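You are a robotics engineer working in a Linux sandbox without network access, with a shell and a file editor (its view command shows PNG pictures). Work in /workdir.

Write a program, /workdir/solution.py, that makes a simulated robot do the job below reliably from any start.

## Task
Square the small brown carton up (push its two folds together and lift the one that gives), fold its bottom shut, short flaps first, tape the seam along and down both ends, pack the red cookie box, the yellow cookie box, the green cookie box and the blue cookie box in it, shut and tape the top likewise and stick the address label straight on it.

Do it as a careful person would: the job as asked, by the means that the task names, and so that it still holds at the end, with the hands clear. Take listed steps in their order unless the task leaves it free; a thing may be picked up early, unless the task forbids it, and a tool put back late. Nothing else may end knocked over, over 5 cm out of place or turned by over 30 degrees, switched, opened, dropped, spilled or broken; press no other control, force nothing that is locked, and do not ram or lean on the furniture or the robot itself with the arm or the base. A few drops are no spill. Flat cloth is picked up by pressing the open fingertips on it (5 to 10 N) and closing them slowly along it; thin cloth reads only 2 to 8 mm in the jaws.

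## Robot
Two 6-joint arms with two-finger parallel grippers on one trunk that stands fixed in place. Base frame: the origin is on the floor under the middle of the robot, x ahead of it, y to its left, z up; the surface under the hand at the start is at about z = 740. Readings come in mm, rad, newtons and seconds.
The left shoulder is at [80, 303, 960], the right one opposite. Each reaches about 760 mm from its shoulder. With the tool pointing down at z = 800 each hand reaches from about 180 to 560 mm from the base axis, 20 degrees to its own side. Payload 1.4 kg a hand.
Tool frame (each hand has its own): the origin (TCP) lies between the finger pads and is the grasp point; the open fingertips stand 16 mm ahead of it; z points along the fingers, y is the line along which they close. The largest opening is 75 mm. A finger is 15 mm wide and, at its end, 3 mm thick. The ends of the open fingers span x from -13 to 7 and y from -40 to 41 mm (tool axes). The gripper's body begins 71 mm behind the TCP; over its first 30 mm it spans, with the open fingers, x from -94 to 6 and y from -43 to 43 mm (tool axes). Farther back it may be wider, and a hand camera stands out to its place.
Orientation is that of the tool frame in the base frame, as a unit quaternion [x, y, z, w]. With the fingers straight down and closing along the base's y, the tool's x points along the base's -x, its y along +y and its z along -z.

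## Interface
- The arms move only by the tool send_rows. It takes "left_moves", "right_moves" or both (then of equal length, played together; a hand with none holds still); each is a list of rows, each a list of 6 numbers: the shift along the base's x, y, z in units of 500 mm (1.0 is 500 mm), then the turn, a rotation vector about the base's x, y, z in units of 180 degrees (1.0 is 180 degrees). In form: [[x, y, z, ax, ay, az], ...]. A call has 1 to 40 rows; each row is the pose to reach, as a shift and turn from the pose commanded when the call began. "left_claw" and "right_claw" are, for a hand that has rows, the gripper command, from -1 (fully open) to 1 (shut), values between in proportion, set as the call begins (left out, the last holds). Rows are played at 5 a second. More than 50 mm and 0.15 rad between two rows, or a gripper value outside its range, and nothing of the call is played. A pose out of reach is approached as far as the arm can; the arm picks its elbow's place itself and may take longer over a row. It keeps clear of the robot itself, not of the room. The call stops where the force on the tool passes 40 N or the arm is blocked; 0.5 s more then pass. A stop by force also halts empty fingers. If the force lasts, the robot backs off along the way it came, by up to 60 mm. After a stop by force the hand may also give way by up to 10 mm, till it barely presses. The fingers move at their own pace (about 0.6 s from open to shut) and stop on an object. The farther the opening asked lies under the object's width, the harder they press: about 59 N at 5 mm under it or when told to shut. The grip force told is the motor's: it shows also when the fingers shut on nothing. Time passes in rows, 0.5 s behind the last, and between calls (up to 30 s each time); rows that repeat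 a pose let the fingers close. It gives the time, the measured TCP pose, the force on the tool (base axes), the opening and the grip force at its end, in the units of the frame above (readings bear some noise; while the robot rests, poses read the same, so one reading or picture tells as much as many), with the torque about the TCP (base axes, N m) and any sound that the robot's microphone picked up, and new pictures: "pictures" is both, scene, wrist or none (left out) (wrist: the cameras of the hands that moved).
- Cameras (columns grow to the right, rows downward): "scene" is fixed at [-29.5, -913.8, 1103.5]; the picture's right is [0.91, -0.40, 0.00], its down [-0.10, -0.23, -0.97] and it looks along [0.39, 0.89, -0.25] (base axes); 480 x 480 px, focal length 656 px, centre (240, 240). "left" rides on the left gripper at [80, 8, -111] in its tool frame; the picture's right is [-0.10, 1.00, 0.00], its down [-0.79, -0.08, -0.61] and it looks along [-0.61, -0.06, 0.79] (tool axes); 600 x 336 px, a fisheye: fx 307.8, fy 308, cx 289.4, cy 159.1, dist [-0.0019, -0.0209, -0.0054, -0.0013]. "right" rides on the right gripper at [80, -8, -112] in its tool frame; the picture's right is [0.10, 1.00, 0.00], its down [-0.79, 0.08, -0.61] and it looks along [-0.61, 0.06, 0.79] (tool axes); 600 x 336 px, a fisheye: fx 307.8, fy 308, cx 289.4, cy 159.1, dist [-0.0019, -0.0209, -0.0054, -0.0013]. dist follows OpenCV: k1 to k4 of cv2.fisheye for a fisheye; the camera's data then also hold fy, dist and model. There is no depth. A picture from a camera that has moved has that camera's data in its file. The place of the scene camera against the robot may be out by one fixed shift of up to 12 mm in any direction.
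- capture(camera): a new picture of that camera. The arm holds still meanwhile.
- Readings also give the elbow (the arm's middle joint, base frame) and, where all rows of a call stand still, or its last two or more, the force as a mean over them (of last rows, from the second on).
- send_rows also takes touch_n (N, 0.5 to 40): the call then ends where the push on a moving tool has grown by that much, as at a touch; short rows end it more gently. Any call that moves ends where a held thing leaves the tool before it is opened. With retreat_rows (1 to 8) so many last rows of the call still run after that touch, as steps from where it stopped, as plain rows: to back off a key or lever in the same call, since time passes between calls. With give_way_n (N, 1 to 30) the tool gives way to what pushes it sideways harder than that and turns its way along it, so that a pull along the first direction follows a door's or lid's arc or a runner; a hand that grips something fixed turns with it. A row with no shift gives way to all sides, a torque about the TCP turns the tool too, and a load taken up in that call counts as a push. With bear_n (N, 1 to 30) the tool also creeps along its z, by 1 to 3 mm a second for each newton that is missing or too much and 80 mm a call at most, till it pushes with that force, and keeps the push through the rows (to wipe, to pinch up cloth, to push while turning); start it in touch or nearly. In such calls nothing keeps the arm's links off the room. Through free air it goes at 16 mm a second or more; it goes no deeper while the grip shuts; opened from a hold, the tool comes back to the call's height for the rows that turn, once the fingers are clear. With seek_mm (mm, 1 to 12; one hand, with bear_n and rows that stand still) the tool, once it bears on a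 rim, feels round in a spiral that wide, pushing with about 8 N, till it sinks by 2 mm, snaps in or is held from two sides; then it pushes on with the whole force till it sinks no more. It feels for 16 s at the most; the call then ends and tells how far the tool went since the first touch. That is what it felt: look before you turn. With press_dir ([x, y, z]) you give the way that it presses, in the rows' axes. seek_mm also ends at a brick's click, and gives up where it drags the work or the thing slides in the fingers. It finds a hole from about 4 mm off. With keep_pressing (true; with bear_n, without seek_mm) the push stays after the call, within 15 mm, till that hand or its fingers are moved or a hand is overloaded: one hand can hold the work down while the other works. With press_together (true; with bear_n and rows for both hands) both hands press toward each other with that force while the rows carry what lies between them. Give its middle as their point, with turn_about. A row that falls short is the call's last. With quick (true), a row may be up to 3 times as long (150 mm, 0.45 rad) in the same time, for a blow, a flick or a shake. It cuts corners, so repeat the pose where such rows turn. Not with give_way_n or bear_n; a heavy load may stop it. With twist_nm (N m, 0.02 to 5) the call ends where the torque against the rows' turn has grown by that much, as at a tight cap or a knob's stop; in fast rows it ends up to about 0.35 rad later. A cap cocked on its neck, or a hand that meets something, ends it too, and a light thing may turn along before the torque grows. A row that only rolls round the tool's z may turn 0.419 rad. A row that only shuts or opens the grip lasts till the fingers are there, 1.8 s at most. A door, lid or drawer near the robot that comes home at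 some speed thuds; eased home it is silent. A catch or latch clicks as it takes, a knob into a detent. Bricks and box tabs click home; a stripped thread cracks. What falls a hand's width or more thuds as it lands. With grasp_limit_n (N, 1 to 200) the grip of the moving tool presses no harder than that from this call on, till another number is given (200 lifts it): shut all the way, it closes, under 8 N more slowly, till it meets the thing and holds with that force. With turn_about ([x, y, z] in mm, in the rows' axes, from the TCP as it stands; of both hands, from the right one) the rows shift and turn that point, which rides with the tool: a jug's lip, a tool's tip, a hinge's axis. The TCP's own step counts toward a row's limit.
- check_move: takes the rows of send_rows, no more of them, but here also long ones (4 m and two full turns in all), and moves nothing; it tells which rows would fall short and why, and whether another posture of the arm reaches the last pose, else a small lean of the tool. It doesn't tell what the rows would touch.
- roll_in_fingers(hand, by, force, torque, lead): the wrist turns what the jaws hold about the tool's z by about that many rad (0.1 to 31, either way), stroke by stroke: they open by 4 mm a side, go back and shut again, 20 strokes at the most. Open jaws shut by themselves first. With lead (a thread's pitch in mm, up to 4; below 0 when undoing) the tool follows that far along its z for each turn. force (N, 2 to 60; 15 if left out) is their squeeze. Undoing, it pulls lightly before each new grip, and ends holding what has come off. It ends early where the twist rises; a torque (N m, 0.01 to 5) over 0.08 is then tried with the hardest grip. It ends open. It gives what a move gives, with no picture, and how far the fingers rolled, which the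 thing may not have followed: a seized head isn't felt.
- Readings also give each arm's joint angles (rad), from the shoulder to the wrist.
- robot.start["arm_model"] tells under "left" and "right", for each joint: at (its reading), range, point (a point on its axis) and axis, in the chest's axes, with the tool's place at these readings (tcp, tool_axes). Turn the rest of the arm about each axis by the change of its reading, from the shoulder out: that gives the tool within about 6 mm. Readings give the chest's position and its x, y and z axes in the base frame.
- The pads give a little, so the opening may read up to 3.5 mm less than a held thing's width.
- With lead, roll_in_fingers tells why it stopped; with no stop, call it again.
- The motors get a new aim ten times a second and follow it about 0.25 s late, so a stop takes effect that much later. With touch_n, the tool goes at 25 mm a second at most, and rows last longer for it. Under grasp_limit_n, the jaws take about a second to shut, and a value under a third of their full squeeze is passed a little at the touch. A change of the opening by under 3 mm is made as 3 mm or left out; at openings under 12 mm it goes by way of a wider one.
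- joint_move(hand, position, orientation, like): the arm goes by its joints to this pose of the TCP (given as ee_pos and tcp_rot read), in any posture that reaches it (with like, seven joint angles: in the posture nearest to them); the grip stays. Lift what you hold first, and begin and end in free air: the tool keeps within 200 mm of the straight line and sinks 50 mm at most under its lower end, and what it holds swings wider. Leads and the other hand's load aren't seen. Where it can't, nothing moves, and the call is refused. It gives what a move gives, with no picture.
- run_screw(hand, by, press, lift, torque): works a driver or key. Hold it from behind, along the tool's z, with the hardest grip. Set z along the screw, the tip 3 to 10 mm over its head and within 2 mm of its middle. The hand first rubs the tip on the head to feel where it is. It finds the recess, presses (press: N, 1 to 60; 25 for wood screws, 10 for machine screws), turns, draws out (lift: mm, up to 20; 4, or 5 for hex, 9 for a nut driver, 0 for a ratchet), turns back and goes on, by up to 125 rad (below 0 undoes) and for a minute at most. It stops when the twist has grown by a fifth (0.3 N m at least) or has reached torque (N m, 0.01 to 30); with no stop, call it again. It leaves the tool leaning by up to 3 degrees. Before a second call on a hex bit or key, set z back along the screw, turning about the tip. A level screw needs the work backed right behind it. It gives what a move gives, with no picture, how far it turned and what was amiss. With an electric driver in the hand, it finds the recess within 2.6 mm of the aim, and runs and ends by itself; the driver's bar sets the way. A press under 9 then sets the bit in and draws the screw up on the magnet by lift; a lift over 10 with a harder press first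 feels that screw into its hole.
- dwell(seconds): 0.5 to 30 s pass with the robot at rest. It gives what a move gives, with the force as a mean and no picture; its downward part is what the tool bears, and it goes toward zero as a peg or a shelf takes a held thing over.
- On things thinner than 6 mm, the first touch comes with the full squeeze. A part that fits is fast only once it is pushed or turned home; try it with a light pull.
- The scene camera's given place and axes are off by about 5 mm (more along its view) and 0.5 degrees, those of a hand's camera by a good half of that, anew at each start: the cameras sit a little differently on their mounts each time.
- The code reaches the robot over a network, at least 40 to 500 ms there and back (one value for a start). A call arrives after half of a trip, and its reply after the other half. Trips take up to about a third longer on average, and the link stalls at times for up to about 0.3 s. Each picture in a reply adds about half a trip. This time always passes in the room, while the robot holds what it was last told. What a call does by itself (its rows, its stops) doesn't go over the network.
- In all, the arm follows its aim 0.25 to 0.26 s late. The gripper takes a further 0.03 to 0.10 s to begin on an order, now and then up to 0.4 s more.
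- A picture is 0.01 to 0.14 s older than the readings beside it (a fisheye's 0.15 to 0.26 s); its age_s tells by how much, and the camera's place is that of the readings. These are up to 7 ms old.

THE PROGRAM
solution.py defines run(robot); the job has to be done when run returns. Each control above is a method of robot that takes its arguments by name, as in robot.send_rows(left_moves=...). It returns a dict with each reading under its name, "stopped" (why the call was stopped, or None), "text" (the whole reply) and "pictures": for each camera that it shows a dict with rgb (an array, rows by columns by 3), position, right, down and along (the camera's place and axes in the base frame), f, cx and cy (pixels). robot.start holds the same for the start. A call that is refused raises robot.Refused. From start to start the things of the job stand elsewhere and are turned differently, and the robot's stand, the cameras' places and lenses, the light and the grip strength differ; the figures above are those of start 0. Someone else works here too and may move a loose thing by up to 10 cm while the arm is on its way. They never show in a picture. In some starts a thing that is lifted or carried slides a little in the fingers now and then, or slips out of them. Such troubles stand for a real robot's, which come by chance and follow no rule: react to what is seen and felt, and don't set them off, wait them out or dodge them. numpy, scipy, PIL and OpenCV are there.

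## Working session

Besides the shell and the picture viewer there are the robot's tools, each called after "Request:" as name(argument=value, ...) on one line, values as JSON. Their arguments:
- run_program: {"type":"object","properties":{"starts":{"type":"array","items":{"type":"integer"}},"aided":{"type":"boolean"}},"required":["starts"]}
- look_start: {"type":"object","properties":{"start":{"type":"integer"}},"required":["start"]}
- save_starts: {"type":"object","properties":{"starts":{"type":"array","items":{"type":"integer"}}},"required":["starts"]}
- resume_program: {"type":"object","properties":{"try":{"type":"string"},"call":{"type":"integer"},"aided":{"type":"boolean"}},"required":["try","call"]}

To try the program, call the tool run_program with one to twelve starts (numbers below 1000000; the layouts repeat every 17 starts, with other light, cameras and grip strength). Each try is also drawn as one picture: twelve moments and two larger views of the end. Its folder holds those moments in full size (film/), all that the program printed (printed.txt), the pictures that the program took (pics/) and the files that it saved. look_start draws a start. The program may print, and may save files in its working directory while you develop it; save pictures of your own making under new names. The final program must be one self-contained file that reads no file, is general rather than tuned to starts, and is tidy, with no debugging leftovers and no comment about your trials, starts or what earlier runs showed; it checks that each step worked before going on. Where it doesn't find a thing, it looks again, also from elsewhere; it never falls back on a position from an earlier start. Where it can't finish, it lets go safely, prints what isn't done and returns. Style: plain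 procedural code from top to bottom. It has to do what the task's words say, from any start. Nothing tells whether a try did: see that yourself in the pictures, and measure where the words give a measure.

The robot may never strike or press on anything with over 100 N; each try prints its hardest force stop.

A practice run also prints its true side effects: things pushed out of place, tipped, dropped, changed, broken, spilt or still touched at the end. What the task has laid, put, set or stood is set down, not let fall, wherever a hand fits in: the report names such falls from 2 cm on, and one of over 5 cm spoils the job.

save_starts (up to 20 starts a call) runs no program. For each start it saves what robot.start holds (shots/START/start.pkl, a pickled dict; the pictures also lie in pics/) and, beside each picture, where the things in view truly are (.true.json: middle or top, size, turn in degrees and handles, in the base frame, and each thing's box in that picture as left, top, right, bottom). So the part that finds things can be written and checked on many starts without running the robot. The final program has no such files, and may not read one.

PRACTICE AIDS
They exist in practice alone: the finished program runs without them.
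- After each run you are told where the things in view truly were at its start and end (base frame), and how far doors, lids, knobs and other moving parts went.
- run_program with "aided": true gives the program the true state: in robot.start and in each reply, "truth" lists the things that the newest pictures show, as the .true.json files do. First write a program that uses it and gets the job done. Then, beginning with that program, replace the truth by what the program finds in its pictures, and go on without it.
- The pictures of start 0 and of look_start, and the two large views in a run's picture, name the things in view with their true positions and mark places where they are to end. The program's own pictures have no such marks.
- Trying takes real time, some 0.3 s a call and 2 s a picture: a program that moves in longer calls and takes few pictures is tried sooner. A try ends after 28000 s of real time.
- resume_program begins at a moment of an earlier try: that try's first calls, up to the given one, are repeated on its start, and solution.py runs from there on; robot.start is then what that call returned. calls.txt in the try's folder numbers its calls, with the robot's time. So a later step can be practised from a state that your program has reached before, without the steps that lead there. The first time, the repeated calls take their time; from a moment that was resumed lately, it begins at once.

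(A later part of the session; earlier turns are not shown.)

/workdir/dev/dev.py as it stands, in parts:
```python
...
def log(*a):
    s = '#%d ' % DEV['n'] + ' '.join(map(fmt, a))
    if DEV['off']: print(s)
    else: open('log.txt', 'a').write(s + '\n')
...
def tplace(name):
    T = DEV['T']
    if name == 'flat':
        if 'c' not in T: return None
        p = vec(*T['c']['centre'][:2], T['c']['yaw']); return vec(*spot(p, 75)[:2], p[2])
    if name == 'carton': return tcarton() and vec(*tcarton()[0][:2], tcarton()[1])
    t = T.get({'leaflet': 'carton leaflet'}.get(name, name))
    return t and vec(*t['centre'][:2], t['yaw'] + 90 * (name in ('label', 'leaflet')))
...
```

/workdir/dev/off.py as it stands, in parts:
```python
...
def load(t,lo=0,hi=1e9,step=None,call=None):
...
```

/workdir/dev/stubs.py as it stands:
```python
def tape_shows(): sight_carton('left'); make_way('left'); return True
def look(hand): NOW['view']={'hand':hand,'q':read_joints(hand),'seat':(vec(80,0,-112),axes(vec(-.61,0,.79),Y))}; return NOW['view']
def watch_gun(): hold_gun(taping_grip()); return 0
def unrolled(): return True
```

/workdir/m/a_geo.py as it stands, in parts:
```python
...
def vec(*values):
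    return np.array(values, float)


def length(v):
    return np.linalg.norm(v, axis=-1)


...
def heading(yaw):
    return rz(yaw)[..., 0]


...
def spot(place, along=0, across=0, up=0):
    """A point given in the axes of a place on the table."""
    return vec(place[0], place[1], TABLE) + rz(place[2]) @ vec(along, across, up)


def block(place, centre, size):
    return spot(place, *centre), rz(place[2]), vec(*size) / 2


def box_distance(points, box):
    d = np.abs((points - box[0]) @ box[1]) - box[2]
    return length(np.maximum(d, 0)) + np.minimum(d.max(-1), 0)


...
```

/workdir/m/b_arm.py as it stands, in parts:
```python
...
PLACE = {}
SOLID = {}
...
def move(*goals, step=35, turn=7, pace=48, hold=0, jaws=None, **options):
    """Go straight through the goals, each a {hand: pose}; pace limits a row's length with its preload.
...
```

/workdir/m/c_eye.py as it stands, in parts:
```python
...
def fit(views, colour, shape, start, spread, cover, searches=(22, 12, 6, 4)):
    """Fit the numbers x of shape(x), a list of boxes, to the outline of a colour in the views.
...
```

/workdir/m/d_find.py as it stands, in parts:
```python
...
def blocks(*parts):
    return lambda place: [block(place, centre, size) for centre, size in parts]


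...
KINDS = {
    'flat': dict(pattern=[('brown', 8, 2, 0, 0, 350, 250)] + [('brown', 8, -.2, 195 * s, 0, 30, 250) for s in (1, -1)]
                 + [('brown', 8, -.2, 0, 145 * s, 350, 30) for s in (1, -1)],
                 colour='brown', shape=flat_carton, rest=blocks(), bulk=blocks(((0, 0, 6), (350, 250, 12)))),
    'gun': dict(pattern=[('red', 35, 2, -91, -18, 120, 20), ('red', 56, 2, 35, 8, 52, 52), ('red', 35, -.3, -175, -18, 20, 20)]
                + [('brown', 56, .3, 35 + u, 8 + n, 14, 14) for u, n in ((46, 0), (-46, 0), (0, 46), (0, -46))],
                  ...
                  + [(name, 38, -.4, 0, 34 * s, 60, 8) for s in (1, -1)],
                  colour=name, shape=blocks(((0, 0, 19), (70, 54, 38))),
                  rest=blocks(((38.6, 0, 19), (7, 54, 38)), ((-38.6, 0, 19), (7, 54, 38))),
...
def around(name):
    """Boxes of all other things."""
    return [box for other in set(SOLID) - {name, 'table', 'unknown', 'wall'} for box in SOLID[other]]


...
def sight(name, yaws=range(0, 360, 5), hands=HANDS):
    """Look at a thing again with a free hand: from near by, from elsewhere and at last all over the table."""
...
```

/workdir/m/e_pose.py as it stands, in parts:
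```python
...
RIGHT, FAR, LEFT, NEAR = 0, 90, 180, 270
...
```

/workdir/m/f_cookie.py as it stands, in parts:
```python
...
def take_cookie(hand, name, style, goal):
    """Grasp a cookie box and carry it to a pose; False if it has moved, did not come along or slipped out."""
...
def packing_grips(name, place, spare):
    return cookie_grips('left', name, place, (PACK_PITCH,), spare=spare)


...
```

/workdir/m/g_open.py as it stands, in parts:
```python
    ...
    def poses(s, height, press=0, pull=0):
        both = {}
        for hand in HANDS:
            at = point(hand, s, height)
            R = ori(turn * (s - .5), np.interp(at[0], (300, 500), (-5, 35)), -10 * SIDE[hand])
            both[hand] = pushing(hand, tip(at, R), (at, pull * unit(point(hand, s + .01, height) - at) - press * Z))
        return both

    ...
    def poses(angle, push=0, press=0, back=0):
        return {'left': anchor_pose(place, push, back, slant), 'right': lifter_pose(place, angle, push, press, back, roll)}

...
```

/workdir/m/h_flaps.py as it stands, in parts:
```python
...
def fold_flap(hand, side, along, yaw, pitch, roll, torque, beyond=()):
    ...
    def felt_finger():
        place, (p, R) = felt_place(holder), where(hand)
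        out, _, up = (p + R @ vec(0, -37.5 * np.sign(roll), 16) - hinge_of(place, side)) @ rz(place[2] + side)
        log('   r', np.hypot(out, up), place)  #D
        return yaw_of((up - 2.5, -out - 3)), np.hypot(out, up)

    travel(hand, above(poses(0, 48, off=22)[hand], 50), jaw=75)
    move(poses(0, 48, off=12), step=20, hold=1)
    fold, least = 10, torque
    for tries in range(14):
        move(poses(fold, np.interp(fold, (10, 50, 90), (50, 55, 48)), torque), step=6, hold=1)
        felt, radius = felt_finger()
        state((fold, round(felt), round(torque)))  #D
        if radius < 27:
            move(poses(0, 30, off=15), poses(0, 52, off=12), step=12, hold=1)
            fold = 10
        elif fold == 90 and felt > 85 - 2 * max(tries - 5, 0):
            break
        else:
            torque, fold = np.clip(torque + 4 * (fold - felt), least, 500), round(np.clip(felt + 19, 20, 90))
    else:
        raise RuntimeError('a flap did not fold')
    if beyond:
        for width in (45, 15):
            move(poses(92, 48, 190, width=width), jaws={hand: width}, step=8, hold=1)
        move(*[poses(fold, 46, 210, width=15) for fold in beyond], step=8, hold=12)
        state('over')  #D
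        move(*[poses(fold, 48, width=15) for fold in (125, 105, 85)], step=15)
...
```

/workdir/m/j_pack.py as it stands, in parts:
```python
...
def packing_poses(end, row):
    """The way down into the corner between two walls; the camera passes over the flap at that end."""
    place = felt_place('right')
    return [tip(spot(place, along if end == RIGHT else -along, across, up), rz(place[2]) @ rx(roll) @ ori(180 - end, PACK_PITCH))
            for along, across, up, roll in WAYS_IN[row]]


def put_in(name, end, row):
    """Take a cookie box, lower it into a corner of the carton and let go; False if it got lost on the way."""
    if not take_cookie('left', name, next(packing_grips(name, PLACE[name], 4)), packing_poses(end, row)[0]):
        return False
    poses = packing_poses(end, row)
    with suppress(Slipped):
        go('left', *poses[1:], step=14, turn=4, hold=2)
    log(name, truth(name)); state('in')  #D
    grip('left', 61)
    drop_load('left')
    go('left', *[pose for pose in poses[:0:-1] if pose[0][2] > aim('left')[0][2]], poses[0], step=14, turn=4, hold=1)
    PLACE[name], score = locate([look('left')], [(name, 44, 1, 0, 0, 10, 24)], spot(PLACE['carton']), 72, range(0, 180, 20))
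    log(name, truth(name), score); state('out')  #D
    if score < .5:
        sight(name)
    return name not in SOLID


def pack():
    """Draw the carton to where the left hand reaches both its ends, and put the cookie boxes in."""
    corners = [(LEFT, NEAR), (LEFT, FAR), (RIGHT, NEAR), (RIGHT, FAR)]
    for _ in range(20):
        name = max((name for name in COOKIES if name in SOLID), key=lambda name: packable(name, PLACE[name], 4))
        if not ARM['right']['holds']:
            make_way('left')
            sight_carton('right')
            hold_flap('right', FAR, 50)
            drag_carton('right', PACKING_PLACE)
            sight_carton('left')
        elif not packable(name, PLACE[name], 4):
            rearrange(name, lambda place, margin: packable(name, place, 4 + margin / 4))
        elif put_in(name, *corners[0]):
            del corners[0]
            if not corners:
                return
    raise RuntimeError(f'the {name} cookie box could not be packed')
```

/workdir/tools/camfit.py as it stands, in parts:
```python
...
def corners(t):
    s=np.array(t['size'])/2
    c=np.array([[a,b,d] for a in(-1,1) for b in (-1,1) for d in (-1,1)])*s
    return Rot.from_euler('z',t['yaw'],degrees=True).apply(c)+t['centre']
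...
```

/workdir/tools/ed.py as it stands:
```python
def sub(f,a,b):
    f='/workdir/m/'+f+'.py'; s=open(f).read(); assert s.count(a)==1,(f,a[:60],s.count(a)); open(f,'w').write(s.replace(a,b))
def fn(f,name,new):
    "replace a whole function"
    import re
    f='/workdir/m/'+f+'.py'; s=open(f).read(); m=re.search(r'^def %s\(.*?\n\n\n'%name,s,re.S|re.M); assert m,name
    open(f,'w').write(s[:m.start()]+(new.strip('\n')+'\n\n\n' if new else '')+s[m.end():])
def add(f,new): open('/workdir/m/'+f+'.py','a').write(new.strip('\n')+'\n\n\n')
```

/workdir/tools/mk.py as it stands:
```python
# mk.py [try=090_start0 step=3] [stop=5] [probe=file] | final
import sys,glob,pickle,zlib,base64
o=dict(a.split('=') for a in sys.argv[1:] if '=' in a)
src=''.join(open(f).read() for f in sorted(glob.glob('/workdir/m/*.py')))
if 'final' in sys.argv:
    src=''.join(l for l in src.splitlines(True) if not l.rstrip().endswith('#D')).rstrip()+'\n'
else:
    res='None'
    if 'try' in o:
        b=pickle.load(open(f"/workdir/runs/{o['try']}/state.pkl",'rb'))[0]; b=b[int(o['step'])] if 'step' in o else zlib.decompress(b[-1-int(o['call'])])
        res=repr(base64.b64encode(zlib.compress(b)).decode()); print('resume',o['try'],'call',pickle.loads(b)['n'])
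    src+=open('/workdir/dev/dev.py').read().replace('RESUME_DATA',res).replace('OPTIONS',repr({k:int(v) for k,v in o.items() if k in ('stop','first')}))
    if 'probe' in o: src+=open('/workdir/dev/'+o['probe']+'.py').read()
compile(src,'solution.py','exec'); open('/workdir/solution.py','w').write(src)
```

```bash
cd /workdir; for t in runs/13[4579]* runs/140*; do grep -B14 "right off" $t/log.txt | awk -v t=${t#runs/} '/ r [0-9]/{s=s" "int($3)} /right off/{match($0,/ y-[0-9]+/); y=substr($0,RSTART,RLENGTH); n=split($0,a," "); b=""; for(i=1;i<=n;i++) if(a[i]~/^B[bt][0-9]/) b=a[i]; printf "%s%s %s |", s, y, b; s=""} END{print t}'; done; python3 -c "
import cv2,glob,numpy as np
f=sorted(glob.glob('runs/140_start56/fit318*'))+glob.glob('runs/140_start72/fit219*'); cv2.imwrite('view/a.png',np.hstack([cv2.imread(x) for x in f]))"
```

```text
 52 49 51 48 46 y-93 Bb51 | 54 50 53 50 47 y-90 Bt90 |134_start22
 49 47 48 47 44 42 y-91 Bb49 | 52 50 52 51 49 46 y-88 Bt90 |134_start27
 51 49 49 49 46 42 y-92 Bb51 | 50 50 51 49 46 44 y-87 Bt90 |134_start28
 49 47 48 47 43 40 y-93 Bb51 | 53 51 52 52 49 46 y-87 Bt90 |134_start29
 51 48 50 49 46 43 y-93 Bb50 | 54 45 45 45 42 y-91 Bt89 |134_start32
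 53 51 52 51 46 43 y-92 Bb49 | 50 49 50 50 46 43 y-88 Bt90 |134_start33
 50 47 47 47 44 41 y-95 Bb51 | 53 52 53 51 48 y-94 Bt88 |135_start34
 51 47 49 48 45 41 y-93 Bb51 | 50 49 51 48 46 43 y-88 Bt90 |135_start35
 51 49 51 51 49 46 y-91 Bb50 |135_start37
 51 49 50 49 46 y-93 Bb50 | 52 50 50 49 46 y-89 Bt90 |135_start38
 53 49 50 50 47 43 41 y-92 Bb52 | 53 53 53 50 47 46 46 y-89 Bt90 |135_start40
 44 45 45 43 41 37 38 y-92 Bb53 | 51 51 52 50 47 43 44 y-87 Bt90 |135_start42
 50 48 48 47 44 41 y-93 Bb50 |137_start51
 52 49 50 48 45 44 y-93 Bb51 | 49 49 50 48 45 43 y-88 Bt90 |137_start54
 49 45 48 47 46 42 y-93 Bb52 | 51 50 50 49 46 44 y-87 Bt90 |137_start55
 50 47 48 48 46 43 y-91 Bb49 | 50 49 50 48 46 44 y-87 Bt90 |137_start58
 51 48 50 50 47 44 y-90 Bb50 | 54 52 53 53 51 48 y-87 Bt90 |137_start60
 52 49 51 49 47 43 y-92 Bb50 | 51 51 53 51 49 45 y-88 Bt90 |137_start64
 53 49 50 49 45 41 y-92 Bb50 | 50 49 49 47 43 43 y-89 Bt90 |139_start52
139_start59
 51 48 49 48 46 42 y-92 Bb52 | 51 49 50 50 47 43 y-87 Bt90 |139_start62
 49 47 48 47 44 40 41 y-93 Bb52 | 51 50 51 50 48 44 45 y-90 Bt90 |139_start63
 51 49 50 49 45 41 y-91 Bb51 | 50 48 49 49 45 44 y-87 Bt90 |139_start66
 51 49 50 49 46 42 y-90 Bb51 | 52 52 52 51 49 45 y-87 Bt90 |139_start67
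 52 49 50 49 46 43 y-92 Bb51 |140_start56
 51 49 50 49 46 42 y-91 Bb50 | 50 48 49 48 45 42 y-87 Bt90 |140_start57
 52 50 51 50 47 45 y-90 Bb48 | 52 45 47 47 46 44 y-87 Bt90 |140_start61
 52 47 48 47 45 41 y-91 Bb52 | 53 50 51 49 45 44 y-86 Bt90 |140_start65
 53 39 39 41 39 32 y-96 Bb32 |140_start72
 53 53 53 51 48 47 y-90 Bb48 | 52 47 49 49 47 44 y-86 Bt90 |140_start76
```

View /workdir/view/a.png

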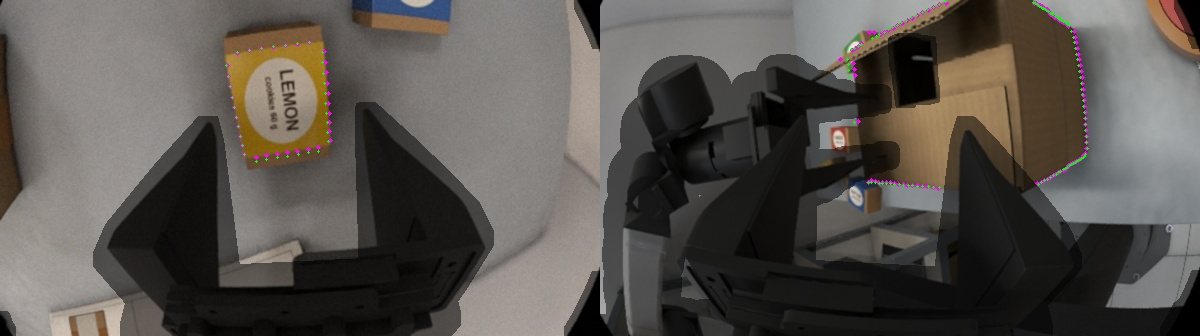

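```bash
cd /workdir; grep -hE "^#[0-9]+ (red|yellow|green|blue) .* t[0-9]+ [0-9.-]+$" runs/13[4579]*/log.txt runs/140*/log.txt | awk '{print $NF,$2}' | sort -n | head -8 | tr '\n' ' '; echo; for t in runs/13[4579]* runs/140*; do awk '/ r [0-9]/{if($3<m||!m)m=$3} / over /{printf "%d ",m; m=0} /right off/{m=0}' $t/log.txt; done; echo; grep -E "^#[0-9]+ (cal|left \[|right \[)" runs/140_start56/log.txt;  grep -hE "^#[0-9]+ (red|yellow|green|blue) .*miss" runs/13[4579]*/log.txt runs/140*/log.txt | python3 -c "
import sys,re,numpy as np
L=[]
for l in sys.stdin:
    m=re.search(r'\] ([\d.]+) miss \[(.*)\]',l); d=np.array(m[2].split(),float); L.append((np.hypot(*d[:2]),float(m[1]),l.strip()))
a=np.array([x[:2] for x in L]); print(len(a),np.percentile(a[:,0],[50,90,97]),np.percentile(a[:,1],[1,3,10,50]))
for x in sorted(L)[-8:]+sorted(L,key=lambda x:x[1])[:6]: print(x[2])"
```

```text
0.00 red 0.46 yellow 0.62 blue 0.63 yellow 0.65 blue 0.69 yellow 0.70 blue 0.71 blue 
47 49 0 45 48 46 50 0 44 50 43 50 0 42 50 45 47 0 44 47 45 45 0 44 46 47 47 0 41 52 40 47 0 38 46 41 47 0 37 52 46 49 0 47 50 0 43 51 46 44 0 44 45 45 43 0 40 43 42 47 44 47 0 39 48 47 46 0 43 46 44 49 0 43 52 47 52 0 46 50 47 51 0 48 52 45 45 0 40 48 43 49 0 41 50 42 43 0 39 45 51 47 0 46 45 46 50 0 45 46 46 48 0 43 47 0 43 49 48 50 0 45 50 45 48 0 42 48 47 48 47 51 0 41 51 
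#64 cal [407.5 50.6 295.6] 0.97 miss [-2.3 -1. -0.4]
#64 left [0. 0.2 0.8 3. -0.4 1.6] [17.3 3. 1.6] [-0.7 0.2 -2.2] [0.1 -0.4 -0. ]
#64 right [-0.4 0.2 1. 0.5 -2. -2.4] [9.5 -2.4 1.8] [0.3 0.7 -1. ] [-0.3 -0.2 -0.1]
373 [ 3.02654919  5.64074177 11.99352153] [0.03 0.41 0.5  0.7 ]
#323 green [475.7 387.3 162.5] 0.62 miss [-12.3 31.3 0.5]
#86 green [629.3 247.2 55.5] 0.09 miss [12.3 33.2 -32.5]
#326 blue [599.2 196.3 94. ] 0.07 miss [13.2 -54.7 28. ]
#67 yellow [541.1 227.2 3.1] 0.03 miss [-17.9 -68.8 2.1]
#354 blue [527.1 464.4 4. ] 0.03 miss [-55.9 55.4 2. ]
#67 yellow [358. 305. 104.9] 0.00 miss [79. 11. 1.9]
#329 green [375.9 433.8 17.9] 0.00 miss [-82.1 -11.2 1.9]
#67 blue [509.3 349.7 102.5] 0.03 miss [-38.7 -75.3 -0.5]
#329 green [375.9 433.8 17.9] 0.00 miss [-82.1 -11.2 1.9]
#67 yellow [358. 305. 104.9] 0.00 miss [79. 11. 1.9]
#67 yellow [541.1 227.2 3.1] 0.03 miss [-17.9 -68.8 2.1]
#67 blue [509.3 349.7 102.5] 0.03 miss [-38.7 -75.3 -0.5]
#354 blue [527.1 464.4 4. ] 0.03 miss [-55.9 55.4 2. ]
#326 blue [599.2 196.3 94. ] 0.07 miss [13.2 -54.7 28. ]
```

```bash
cd /workdir; cat > /tmp/a.py <<'E'
exec(open('/workdir/dev/off.py').read())
R={}
dice=np.random.default_rng(0)
for t in ('140_start56','140_start57','140_start61','139_start62','137_start54','135_start42'):
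    L=[l.split() for l in open(f'/workdir/runs/{t}/log.txt') if re.match(r'#\d+ (red|yellow|green|blue) .*miss',l)]
    for l in L:
        n=int(l[0][1:]); name=l[1]
        if n<66: continue
        v=load(t,n,n,call=n-1)
        if not v: continue
        tp=tplace(name); k=KINDS[name]
        for S in ((22,12,6,4),(22,12,7,6),(30,22,12,7,7)):
            for off in (0,25,40):
                x,sh=fit(v,name,k['shape'],tp+heading(dice.uniform(0,360))*off,vec(10,10,10),lambda x:k['rest'](x)+around(name),S)
                R.setdefault((S,length((x-tp)[:2])<14),[]).append(sh)
for k,v in sorted(R.items()): print(k,len(v),np.round(np.percentile(v,[0,5,50,95,100])*100))
E
tools/o
```

```text
((22, 12, 6, 4), np.False_) 96 [ 0.  0. 10. 30. 74.]
((22, 12, 6, 4), np.True_) 57 [20. 45. 65. 79. 85.]
((22, 12, 7, 6), np.False_) 96 [ 0.  0.  9. 38. 75.]
((22, 12, 7, 6), np.True_) 57 [50. 52. 74. 79. 91.]
((30, 22, 12, 7, 7), np.False_) 78 [ 0.  0. 12. 39. 75.]
((30, 22, 12, 7, 7), np.True_) 75 [ 50.  56.  79.  88. 100.]
```

```bash
cd /workdir; cat > /tmp/e.py <<'E'
exec(open('tools/ed.py').read())
sub('d_find',"colour=name, shape=blocks(((0, 0, 19), (70, 54, 38))),","colour=name, shape=blocks(((0, 0, 19), (70, 54, 38))), searches=(22, 12, 7, 6),")
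sub('j_pack','''    if score < .5:
        sight(name)
    return name not in SOLID''','''    if score < .25:
        sight(name)''')
sub('j_pack','''; False if it got lost on the way."""
    if not take_cookie('left', name, next(packing_grips(name, PLACE[name], 4)), packing_poses(end, row)[0]):
        return False''',''', and see where it has got to."""
    if not take_cookie('left', name, next(packing_grips(name, PLACE[name], 4)), packing_poses(end, row)[0]):
        return''')
sub('j_pack','into a corner of the carton and let go,','into a corner of the carton, let go,')
sub('j_pack','''        elif put_in(name, *corners[0]):
            del corners[0]
            if not corners:''','''        else:
            put_in(name, *corners[0])
            if name not in SOLID or box_distance(spot(PLACE[name]), block(PLACE['carton'], (0, 0, 0), (200, 150, 10))) < 0:
                SOLID.pop(name, None)
                del corners[0]
            if not corners:''')
sub('h_flaps','''    fold, least = 10, torque
    for tries in range(14):
        move(poses(fold, np.interp(fold, (10, 50, 90), (50, 55, 48)), torque), step=6, hold=1)''','''    fold, least, flat = 10, torque, 85
    for tries in range(22):
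        aimed = np.interp(fold, (10, 50, 90), (50, 55, 48))
        move(poses(fold, aimed, torque), step=6, hold=1)''')
sub('h_flaps','''        if radius < 27:
            move(poses(0, 30, off=15), poses(0, 52, off=12), step=12, hold=1)
            fold = 10
        elif fold == 90 and felt > 85 - 2 * max(tries - 5, 0):
            break
        else:
            torque, fold = np.clip(torque + 4 * (fold - felt), least, 500), round(np.clip(felt + 19, 20, 90))''','''        torque = np.clip(torque + 4 * (fold - felt), least, 500)
        if radius < (aimed - 11.5 if side == NEAR and tries < 12 else 27):
            move(poses(fold / 2, radius), poses(0, radius, off=15), poses(0, 52, off=12), step=12, hold=1)
            fold, least = 10, min(torque, 1.25 * least)
        elif fold == 90 and felt > flat:
            break
        else:
            flat, fold = flat - 2 * (fold == 90), round(np.clip(min(felt, fold + 4) + 19, 20, 90))''')
E
python3 /tmp/e.py; python3 dev/sim.py "[4,5]" "[0]" | cut -c1-200; grep -h -B14 "right off" runs/140_start7[26]/log.txt runs/140_start61/log.txt runs/134_start32/log.txt runs/135_start42/log.txt | grep -oE "\([0-9]+, [0-9]+, [0-9]+\)| r [0-9]+|right off| F[b][0-9]+| Bt[0-9]+" | tr '\n' ' ' | sed 's/right off/\n/g; s/ Fb90//g; s/  */ /g'
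```

```text
4.0 ok n376 23s | 
5.0 ok n373 21s | turn_over* r gun=1; turn_over r gun=0
 r 53 (10, 21, 290) Fb16 r 39 (40, 21, 290) Fb16 r 39 (40, 34, 366) Fb26 r 41 (53, 50, 391) Fb47 r 39 (69, 74, 403) Fb77 r 32 (90, 87, 382) 
 r 53 (10, 19, 290) Fb17 r 53 (38, 31, 290) Fb30 r 53 (50, 47, 319) Fb47 r 51 (66, 67, 332) Fb69 r 48 (86, 87, 330) r 47 (90, 88, 325) 
 r 52 (10, 17, 290) Bt12 r 47 (36, 21, 290) Bt18 r 49 (40, 39, 351) Bt36 r 49 (58, 57, 355) Bt57 r 47 (76, 81, 358) Bt84 r 44 (90, 87, 338) Bt90 
 Bt90 r 52 (10, 17, 290) Fb15 r 50 (36, 26, 290) Bt3 Fb25 r 51 (45, 41, 329) Bt3 Fb40 r 50 (60, 62, 344) Bt3 Fb60 r 47 (81, 88, 338) Fb86 r 45 (90, 91, 310) 
 r 52 (10, 19, 290) Bt11 r 45 (38, 27, 290) Bt20 r 47 (46, 41, 335) Bt35 r 47 (60, 61, 355) Bt56 r 46 (80, 87, 352) Bt87 r 44 (90, 92, 323) Bt90 
 Bt90 r 51 (10, 16, 290) Fb14 r 48 (35, 22, 290) Bt3 Fb22 r 50 (41, 38, 341) Fb39 r 49 (57, 56, 351) Fb59 r 46 (75, 81, 354) Fb85 r 43 (90, 87, 328) 
 r 54 (10, 18, 290) Bt13 r 45 (37, 24, 290) Bt21 r 45 (43, 38, 340) Bt35 r 45 (57, 58, 361) Bt59 r 42 (77, 86, 356) Bt90 
 Bt89 r 44 (30, 11, 290) Fb17 r 45 (30, 23, 367) Fb27 r 45 (42, 32, 396) Fb38 r 43 (51, 48, 436) Fb56 r 41 (67, 72, 447) Fb80 r 37 (90, 82, 428) r 38 (90, 83, 460) 
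 r 51 (10, 13, 290) Bt14 r 51 (32, 23, 290) Bt25 r 52 (42, 39, 326) Bt43 r 50 (58, 57, 338) Bt63 r 47 (76, 80, 342) Bt88 r 43 (90, 83, 326) Bt90 r 44 (90, 84, 355) Bt90 
 Bt90 
```

```bash
cd /workdir; python3 tools/mk.py
```

```text
(no output)
```

Request:
run_program(starts=[72,73,68,71,75,77], aided=true)

```text
start 72: the program ran to its end; ended at 461 s after 201 calls; force stops 1, the hardest at 40 N; side effects: post carton back bottom is still touched; post carton front bottom is still touched; picture: runs/141_start72/film.png
truly, at the start (base frame, mm): small brown carton middle [456.0, 30.0, 741.0], turned -101.0 degrees; red cookie box middle [437.0, 376.0, 759.0], turned -102.0 degrees; small brown carton inside top [412.0, 39.0, 818.0], turned -101.0 degrees; yellow cookie box middle [543.0, 223.0, 759.0], turned 1.0 degrees; green cookie box middle [688.0, 219.0, 759.0], turned 95.0 degrees; blue cookie box middle [632.0, -95.0, 759.0], turned -161.0 degrees; address label middle [447.0, -472.0, 815.0], turned -91.0 degrees; label feeder middle [473.0, -472.0, 777.0], turned -91.0 degrees; red tape gun middle [425.0, -311.0, 769.0], turned 6.0 degrees; apple middle [-30.0, 641.0, 831.0], turned 26.0 degrees; small brown carton right bottom flap middle [339.0, -125.0, 744.0], turned to -0.0 degrees (shut 90.0, open 0.0); small brown carton right wall middle [422.0, -142.0, 744.0], turned to 2.0 degrees (shut 90.0, open 0.0); small brown carton back bottom flap middle [340.0, -100.0, 750.0], turned to 0.0 degrees (shut 90.0, open 0.0); small brown carton back wall middle [427.0, -117.0, 750.0], turned to 178.0 degrees (shut 90.0, open 0.0); small brown carton back top flap middle [513.0, -134.0, 750.0], turned to 0.0 degrees (shut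 90.0, open 0.0)
truly, at the end (base frame, mm): small brown carton middle [334.0, -20.0, 865.0], turned -89.0 degrees; red cookie box middle [437.0, 376.0, 759.0], turned -102.0 degrees; small brown carton inside top [411.0, -19.0, 910.0], turned -89.0 degrees; green cookie box middle [595.0, 252.0, 759.0], turned 95.0 degrees; address label middle [447.0, -472.0, 815.0], turned -91.0 degrees; small brown carton front bottom flap middle [334.0, -20.0, 953.0], turned to 0.4 degrees (shut 90.0, open 0.0); small brown carton right bottom flap middle [413.0, -86.0, 914.0], turned to 86.3 degrees (shut 90.0, open 0.0); small brown carton left bottom flap middle [408.0, 41.0, 914.0], turned to 87.4 degrees (shut 90.0, open 0.0); small brown carton back bottom flap middle [491.0, -25.0, 953.0], turned to -6.4 degrees (shut 90.0, open 0.0); small brown carton right wall middle [412.0, -124.0, 865.0], turned to 87.4 degrees (shut 90.0, open 0.0); small brown carton back wall middle [487.0, -25.0, 865.0], turned to 92.6 degrees (shut 90.0, open 0.0); small brown carton left wall middle [410.0, 79.0, 865.0], turned to 87.4 degrees (shut 90.0, open 0.0); small brown carton front top flap middle [335.0, -20.0, 778.0], turned to 1.1 degrees (shut 90.0, open 0.0); small brown carton right top flap middle [411.0, -124.0, 781.0], turned to -0.0 degrees (shut 90.0, open 0.0); small brown carton left top flap middle [410.0, 79.0, 781.0], turned to 0.7 degrees (shut 90.0, open 0.0); small brown carton back top flap middle [486.0, -25.0, 778.0], turned to 2.1 degrees (shut 90.0, open 0.0)
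truly, parts that move: small brown carton right bottom flap turns from 90 (shut) to 0 (open) degrees: -0 at the start, -0 to 151.1 on the way, 86.3 at the end; small brown carton right wall turns from 90 (shut) to 0 (open) degrees: 2 at the start, 2 to 92.4 on the way, 87.4 at the end; small brown carton back bottom flap turns from 90 (shut) to 0 (open) degrees: 0 at the start, -8.2 to 2.1 on the way, -6.4 at the end; small brown carton back wall turns from 90 (shut) to 0 (open) degrees: 178 at the start, 45 to 178 on the way, 92.6 at the end; small brown carton back top flap turns from 90 (shut) to 0 (open) degrees: 0 at the start, 0 to 2.1 on the way, 2.1 at the end; small brown carton right top flap turns from 90 (shut) to 0 (open) degrees: -0 at the start, -0 to -0 on the way, -0 at the end; small brown carton front bottom flap turns from 90 (shut) to 0 (open) degrees: 0 at the start, 0 to 0.4 on the way, 0.4 at the end; small brown carton left bottom flap turns from 90 (shut) to 0 (open) degrees: 0 at the start, -0.1 to 152 on the way, 87.4 at the end
FAIL 4 # 201 a move was stopped (stopped in row 6 (left hand): the force on the tool passed its limit at 40 N (th

start 73: the program ran to its end; ended at 1122 s after 548 calls; force stops 0; side effects: none; picture: runs/141_start73/film.png
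truly, at the start (base frame, mm): small brown carton middle [377.0, 119.0, 741.0], turned -64.0 degrees; red cookie box middle [331.0, 358.0, 759.0], turned 132.0 degrees; small brown carton inside top [337.0, 100.0, 818.0], turned -64.0 degrees; yellow cookie box middle [512.0, 396.0, 759.0], turned -14.0 degrees; green cookie box middle [354.0, 485.0, 759.0], turned 62.0 degrees; blue cookie box middle [575.0, 224.0, 759.0], turned 159.0 degrees; address label middle [606.0, -375.0, 815.0], turned -100.0 degrees; small brown carton back bottom flap middle [362.0, -54.0, 750.0], turned to 0.0 degrees (shut 90.0, open 0.0); small brown carton front bottom flap middle [297.0, 81.0, 741.0], turned to 0.0 degrees (shut 90.0, open 0.0); small brown carton left bottom flap middle [290.0, 105.0, 748.0], turned to 0.0 degrees (shut 90.0, open 0.0); small brown carton left wall middle [366.0, 141.0, 748.0], turned to 2.0 degrees (shut 90.0, open 0.0); small brown carton back wall middle [442.0, -16.0, 750.0], turned to 178.0 degrees (shut 90.0, open 0.0); small brown carton left top flap middle [442.0, 178.0, 748.0], turned to 0.0 degrees (shut 90.0, open 0.0); small brown carton front top flap middle [456.0, 157.0, 741.0], turned to 0.0 degrees (shut 90.0, open 0.0); red tape gun middle [371.0, -275.0, 769.0], turned 11.0 degrees; small brown carton back top flap middle [521.0, 22.0, 750.0], turned to 0.0 degrees (shut 90.0, open 0.0)
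truly, at the end (base frame, mm): small brown carton middle [489.0, -18.0, 791.0], turned -87.0 degrees; small brown carton inside top [413.0, -23.0, 747.0], turned -87.0 degrees; address label middle [383.0, -20.0, 843.0], turned 4.0 degrees; small brown carton right top flap middle [415.0, -89.0, 838.0], turned to 90.0 degrees (shut 90.0, open 0.0); small brown carton left top flap middle [410.0, 38.0, 838.0], turned to 90.0 degrees (shut 90.0, open 0.0); small brown carton back top flap middle [374.0, -30.0, 841.0], turned to 90.3 degrees (shut 90.0, open 0.0); small brown carton right wall middle [419.0, -126.0, 791.0], turned to 88.0 degrees (shut 90.0, open 0.0); red tape gun middle [368.0, -274.0, 769.0], turned 13.0 degrees; small brown carton front top flap middle [451.0, -20.0, 841.0], turned to 90.1 degrees (shut 90.0, open 0.0); small brown carton left wall middle [407.0, 76.0, 791.0], turned to 88.0 degrees (shut 90.0, open 0.0)
truly, parts that move: small brown carton back bottom flap turns from 90 (shut) to 0 (open) degrees: 0 at the start, -8.2 to 90.3 on the way, 90 at the end; small brown carton front bottom flap turns from 90 (shut) to 0 (open) degrees: 0 at the start, 0 to 90.3 on the way, 90 at the end; small brown carton left bottom flap turns from 90 (shut) to 0 (open) degrees: 0 at the start, -0.2 to 152.1 on the way, 89.7 at the end; small brown carton left wall turns from 90 (shut) to 0 (open) degrees: 2 at the start, 2 to 135 on the way, 88 at the end; small brown carton back wall turns from 90 (shut) to 0 (open) degrees: 178 at the start, 45 to 178 on the way, 92 at the end; small brown carton left top flap turns from 90 (shut) to 0 (open) degrees: 0 at the start, 0 to 134.4 on the way, 90 at the end; small brown carton front top flap turns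 from 90 (shut) to 0 (open) degrees: 0 at the start, -6 to 90.1 on the way, 90.1 at the end; small brown carton back top flap turns from 90 (shut) to 0 (open) degrees: 0 at the start, -2.4 to 90.3 on the way, 90.3 at the end
OK to 16 # 548

start 68: the program ran to its end; ended at 1073 s after 546 calls; force stops 0; side effects: none; picture: runs/141_start68/film.png
truly, at the start (base frame, mm): small brown carton middle [350.0, 84.0, 741.0], turned -99.0 degrees; red cookie box middle [305.0, 311.0, 759.0], turned -77.0 degrees; small brown carton inside top [306.0, 91.0, 818.0], turned -99.0 degrees; yellow cookie box middle [413.0, 425.0, 759.0], turned -144.0 degrees; green cookie box middle [437.0, 292.0, 759.0], turned -54.0 degrees; blue cookie box middle [534.0, 454.0, 759.0], turned 179.0 degrees; address label middle [371.0, -434.0, 815.0], turned -90.0 degrees; small brown carton back bottom flap middle [239.0, -50.0, 750.0], turned to 0.0 degrees (shut 90.0, open 0.0); small brown carton front bottom flap middle [263.0, 98.0, 741.0], turned to 0.0 degrees (shut 90.0, open 0.0); small brown carton left bottom flap middle [271.0, 122.0, 748.0], turned to 0.0 degrees (shut 90.0, open 0.0); small brown carton back wall middle [326.0, -64.0, 750.0], turned to 178.0 degrees (shut 90.0, open 0.0); small brown carton left wall middle [354.0, 108.0, 748.0], turned to 2.0 degrees (shut 90.0, open 0.0); small brown carton back top flap middle [413.0, -78.0, 750.0], turned to 0.0 degrees (shut 90.0, open 0.0); small brown carton front top flap middle [437.0, 70.0, 741.0], turned to 0.0 degrees (shut 90.0, open 0.0); small brown carton left top flap middle [437.0, 95.0, 748.0], turned to 0.0 degrees (shut 90.0, open 0.0); red tape gun middle [444.0, -260.0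, 769.0], turned 20.0 degrees
truly, at the end (base frame, mm): small brown carton middle [484.0, -24.0, 791.0], turned -90.0 degrees; address label middle [378.0, -26.0, 843.0], turned -1.0 degrees; small brown carton right top flap middle [407.0, -90.0, 838.0], turned to 90.0 degrees (shut 90.0, open 0.0); small brown carton left top flap middle [409.0, 37.0, 838.0], turned to 90.0 degrees (shut 90.0, open 0.0); small brown carton back top flap middle [369.0, -29.0, 841.0], turned to 90.3 degrees (shut 90.0, open 0.0)
truly, parts that move: small brown carton back bottom flap turns from 90 (shut) to 0 (open) degrees: 0 at the start, -8.7 to 90.3 on the way, 90 at the end; small brown carton front bottom flap turns from 90 (shut) to 0 (open) degrees: 0 at the start, 0 to 90.3 on the way, 90 at the end; small brown carton left bottom flap turns from 90 (shut) to 0 (open) degrees: 0 at the start, -0.8 to 152.1 on the way, 89.7 at the end; small brown carton back wall turns from 90 (shut) to 0 (open) degrees: 178 at the start, 45 to 178 on the way, 91.9 at the end; small brown carton left wall turns from 90 (shut) to 0 (open) degrees: 2 at the start, 2 to 135 on the way, 88.1 at the end; small brown carton back top flap turns from 90 (shut) to 0 (open) degrees: 0 at the start, -1.6 to 90.3 on the way, 90.3 at the end; small brown carton front top flap turns from 90 (shut) to 0 (open) degrees: 0 at the start, -7.3 to 90.2 on the way, 90.1 at the end; small brown carton left top flap turns from 90 (shut) to 0 (open) degrees: 0 at the start, -0.1 to 134.4 on the way, 90 at the end
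OK to 16 # 546

start 71: the program ran to its end; ended at 1103 s after 549 calls; force stops 0; side effects: none; picture: runs/141_start71/film.png
truly, at the start (base frame, mm): small brown carton middle [326.0, 75.0, 741.0], turned -86.0 degrees; red cookie box middle [322.0, 368.0, 759.0], turned -81.0 degrees; small brown carton inside top [281.0, 72.0, 818.0], turned -86.0 degrees; yellow cookie box middle [338.0, 258.0, 759.0], turned -169.0 degrees; green cookie box middle [434.0, 375.0, 759.0], turned -44.0 degrees; blue cookie box middle [499.0, 221.0, 759.0], turned -153.0 degrees; address label middle [442.0, -398.0, 815.0], turned -86.0 degrees; small brown carton back bottom flap middle [248.0, -80.0, 750.0], turned to 0.0 degrees (shut 90.0, open 0.0); small brown carton back wall middle [336.0, -75.0, 750.0], turned to 178.0 degrees (shut 90.0, open 0.0); small brown carton right bottom flap middle [253.0, -105.0, 744.0], turned to -0.0 degrees (shut 90.0, open 0.0); small brown carton front bottom flap middle [238.0, 69.0, 741.0], turned to 0.0 degrees (shut 90.0, open 0.0); small brown carton right wall middle [337.0, -100.0, 744.0], turned to 2.0 degrees (shut 90.0, open 0.0); small brown carton left bottom flap middle [240.0, 95.0, 748.0], turned to 0.0 degrees (shut 90.0, open 0.0); small brown carton left wall middle [324.0, 100.0, 748.0], turned to 2.0 degrees (shut 90.0, open 0.0); small brown carton back top flap middle [423.0, -69.0, 750.0], turned to 0.0 degrees (shut 90.0, open 0.0); small brown carton right top flap middle [422.0, -94.0, 744.0], turned to -0.0 degrees (shut 90.0, open 0.0)
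truly, at the end (base frame, mm): small brown carton middle [485.0, -18.0, 791.0], turned -88.0 degrees; address label middle [376.0, -20.0, 843.0], turned 2.0 degrees; small brown carton right top flap middle [410.0, -87.0, 838.0], turned to 90.0 degrees (shut 90.0, open 0.0); small brown carton back top flap middle [370.0, -28.0, 841.0], turned to 90.3 degrees (shut 90.0, open 0.0); small brown carton right wall middle [413.0, -125.0, 791.0], turned to 88.0 degrees (shut 90.0, open 0.0); red tape gun middle [363.0, -277.0, 769.0], turned 16.0 degrees; small brown carton left top flap middle [407.0, 40.0, 838.0], turned to 90.0 degrees (shut 90.0, open 0.0); small brown carton front top flap middle [447.0, -19.0, 841.0], turned to 90.2 degrees (shut 90.0, open 0.0)
truly, parts that move: small brown carton back bottom flap turns from 90 (shut) to 0 (open) degrees: 0 at the start, -7.5 to 90.1 on the way, 90 at the end; small brown carton back wall turns from 90 (shut) to 0 (open) degrees: 178 at the start, 45 to 178 on the way, 92 at the end; small brown carton right bottom flap turns from 90 (shut) to 0 (open) degrees: -0 at the start, -0 to 151.5 on the way, 89.7 at the end; small brown carton front bottom flap turns from 90 (shut) to 0 (open) degrees: 0 at the start, -0.8 to 90.3 on the way, 90 at the end; small brown carton right wall turns from 90 (shut) to 0 (open) degrees: 2 at the start, 2 to 135 on the way, 88 at the end; small brown carton left bottom flap turns from 90 (shut) to 0 (open) degrees: 0 at the start, -0.8 to 151.9 on the way, 89.7 at the end; small brown carton left wall turns from 90 (shut) to 0 (open) degrees: 2 at the start, 2 to 135 on the way, 88 at the end; small brown carton back top flap turns from 90 (shut) to 0 (open) degrees: 0 at the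 start, -0.6 to 90.3 on the way, 90.3 at the end
OK to 16 # 549

start 75: the program ran to its end; ended at 1135 s after 538 calls; force stops 0; side effects: none; picture: runs/141_start75/film.png
truly, at the start (base frame, mm): small brown carton middle [285.0, 96.0, 741.0], turned -95.0 degrees; red cookie box middle [230.0, 405.0, 759.0], turned -48.0 degrees; small brown carton inside top [241.0, 100.0, 818.0], turned -95.0 degrees; yellow cookie box middle [247.0, 292.0, 759.0], turned -172.0 degrees; green cookie box middle [467.0, 402.0, 759.0], turned 163.0 degrees; blue cookie box middle [483.0, 228.0, 759.0], turned 123.0 degrees; address label middle [501.0, -419.0, 815.0], turned -78.0 degrees; small brown carton back wall middle [272.0, -54.0, 750.0], turned to 178.0 degrees (shut 90.0, open 0.0); small brown carton left wall middle [287.0, 121.0, 748.0], turned to 2.0 degrees (shut 90.0, open 0.0); small brown carton back bottom flap middle [184.0, -46.0, 750.0], turned to 0.0 degrees (shut 90.0, open 0.0); small brown carton back top flap middle [359.0, -61.0, 750.0], turned to 0.0 degrees (shut 90.0, open 0.0); small brown carton front bottom flap middle [197.0, 103.0, 741.0], turned to 0.0 degrees (shut 90.0, open 0.0); small brown carton left bottom flap middle [203.0, 128.0, 748.0], turned to 0.0 degrees (shut 90.0, open 0.0); small brown carton front top flap middle [373.0, 88.0, 741.0], turned to 0.0 degrees (shut 90.0, open 0.0); small brown carton left top flap middle [371.0, 113.0, 748.0], turned to 0.0 degrees (shut 90.0, open 0.0); red tape gun middle [357.0, -254.0, 769.0], turned 12.0 degrees
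truly, at the end (base frame, mm): small brown carton middle [485.0, -19.0, 791.0], turned -88.0 degrees; address label middle [374.0, -24.0, 843.0], turned 1.0 degrees; small brown carton right top flap middle [409.0, -87.0, 838.0], turned to 90.0 degrees (shut 90.0, open 0.0); small brown carton left top flap middle [407.0, 40.0, 838.0], turned to 90.0 degrees (shut 90.0, open 0.0); small brown carton back top flap middle [370.0, -27.0, 841.0], turned to 90.3 degrees (shut 90.0, open 0.0); small brown carton right wall middle [411.0, -125.0, 791.0], turned to 88.1 degrees (shut 90.0, open 0.0); red tape gun middle [350.0, -253.0, 769.0], turned 13.0 degrees; small brown carton left wall middle [405.0, 78.0, 791.0], turned to 88.1 degrees (shut 90.0, open 0.0); small brown carton front top flap middle [447.0, -20.0, 841.0], turned to 89.9 degrees (shut 90.0, open 0.0)
truly, parts that move: small brown carton back wall turns from 90 (shut) to 0 (open) degrees: 178 at the start, 45 to 178 on the way, 91.9 at the end; small brown carton left wall turns from 90 (shut) to 0 (open) degrees: 2 at the start, 2 to 135 on the way, 88.1 at the end; small brown carton back bottom flap turns from 90 (shut) to 0 (open) degrees: 0 at the start, -8.4 to 90.2 on the way, 90 at the end; small brown carton back top flap turns from 90 (shut) to 0 (open) degrees: 0 at the start, -0.2 to 90.3 on the way, 90.3 at the end; small brown carton front bottom flap turns from 90 (shut) to 0 (open) degrees: 0 at the start, -0.6 to 90.3 on the way, 90 at the end; small brown carton left bottom flap turns from 90 (shut) to 0 (open) degrees: 0 at the start, -0.1 to 151.8 on the way, 89.7 at the end; small brown carton front top flap turns from 90 (shut) to 0 (open) degrees: 0 at the start, -6.2 to 90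 on the way, 89.9 at the end; small brown carton left top flap turns from 90 (shut) to 0 (open) degrees: 0 at the start, -0.4 to 134.4 on the way, 90 at the end
OK to 16 # 538

start 77: the program ran to its end; ended at 389 s after 181 calls; force stops 0; side effects: none; picture: runs/141_start77/film.png
truly, at the start (base frame, mm): small brown carton middle [252.0, 149.0, 741.0], turned -69.0 degrees; red cookie box middle [446.0, 135.0, 759.0], turned -79.0 degrees; small brown carton inside top [210.0, 133.0, 818.0], turned -69.0 degrees; yellow cookie box middle [372.0, 458.0, 759.0], turned 85.0 degrees; green cookie box middle [231.0, 376.0, 759.0], turned 103.0 degrees; blue cookie box middle [443.0, 349.0, 759.0], turned -116.0 degrees; address label middle [517.0, -407.0, 815.0], turned -87.0 degrees; small brown carton back wall middle [305.0, 8.0, 750.0], turned to 178.0 degrees (shut 90.0, open 0.0); small brown carton back bottom flap middle [222.0, -22.0, 750.0], turned to 0.0 degrees (shut 90.0, open 0.0); small brown carton back top flap middle [387.0, 39.0, 750.0], turned to 0.0 degrees (shut 90.0, open 0.0); small brown carton front bottom flap middle [170.0, 118.0, 741.0], turned to 0.0 degrees (shut 90.0, open 0.0); small brown carton left wall middle [243.0, 172.0, 748.0], turned to 2.0 degrees (shut 90.0, open 0.0); small brown carton left bottom flap middle [164.0, 143.0, 748.0], turned to 0.0 degrees (shut 90.0, open 0.0); small brown carton left top flap middle [322.0, 202.0, 748.0], turned to 0.0 degrees (shut 90.0, open 0.0); small brown carton front top flap middle [334.0, 180.0, 741.0], turned to 0.0 degrees (shut 90.0, open 0.0); red tape gun middle [422.0, -230.0, 769.0], turned 8.0 degrees
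truly, at the end (base frame, mm): small brown carton middle [252.0, 149.0, 741.0], turned -69.0 degrees; red cookie box middle [446.0, 135.0, 759.0], turned -79.0 degrees; small brown carton inside top [210.0, 133.0, 818.0], turned -69.0 degrees; yellow cookie box middle [372.0, 458.0, 759.0], turned 85.0 degrees; green cookie box middle [231.0, 376.0, 759.0], turned 103.0 degrees; blue cookie box middle [443.0, 349.0, 759.0], turned -116.0 degrees; address label middle [517.0, -407.0, 815.0], turned -87.0 degrees; small brown carton left top flap middle [322.0, 202.0, 748.0], turned to 0.0 degrees (shut 90.0, open 0.0); small brown carton front top flap middle [334.0, 180.0, 741.0], turned to 0.0 degrees (shut 90.0, open 0.0); small brown carton left wall middle [243.0, 172.0, 748.0], turned to 2.0 degrees (shut 90.0, open 0.0); small brown carton left bottom flap middle [164.0, 143.0, 748.0], turned to 0.0 degrees (shut 90.0, open 0.0); small brown carton front bottom flap middle [170.0, 118.0, 741.0], turned to 0.0 degrees (shut 90.0, open 0.0); small brown carton back top flap middle [387.0, 39.0, 750.0], turned to 0.0 degrees (shut 90.0, open 0.0); small brown carton back wall middle [305.0, 8.0, 750.0], turned to 178.0 degrees (shut 90.0, open 0.0); small brown carton back bottom flap middle [222.0, -22.0, 750.0], turned to 0.0 degrees (shut 90.0, open 0.0); carton leaflet middle [713.0, 125.0, 873.0], turned -92.0 degrees
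truly, parts that move: small brown carton back wall turns from 90 (shut) to 0 (open) degrees: 178 at the start, 178 to 178 on the way, 178 at the end; small brown carton back bottom flap turns from 90 (shut) to 0 (open) degrees: 0 at the start, 0 to 0 on the way, 0 at the end; small brown carton back top flap turns from 90 (shut) to 0 (open) degrees: 0 at the start, 0 to 0 on the way, 0 at the end; small brown carton front bottom flap turns from 90 (shut) to 0 (open) degrees: 0 at the start, 0 to 0 on the way, 0 at the end; small brown carton left wall turns from 90 (shut) to 0 (open) degrees: 2 at the start, 2 to 2 on the way, 2 at the end; small brown carton left bottom flap turns from 90 (shut) to 0 (open) degrees: 0 at the start, 0 to 0 on the way, 0 at the end; small brown carton left top flap turns from 90 (shut) to 0 (open) degrees: 0 at the start, 0 to 0 on the way, 0 at the end; small brown carton front top flap turns from 90 (shut) to 0 (open) degrees: 0 at the start, 0 to 0 on the way, 0 at the end
FAIL 1 # 181 the green cookie box could not be moved to a good place
```

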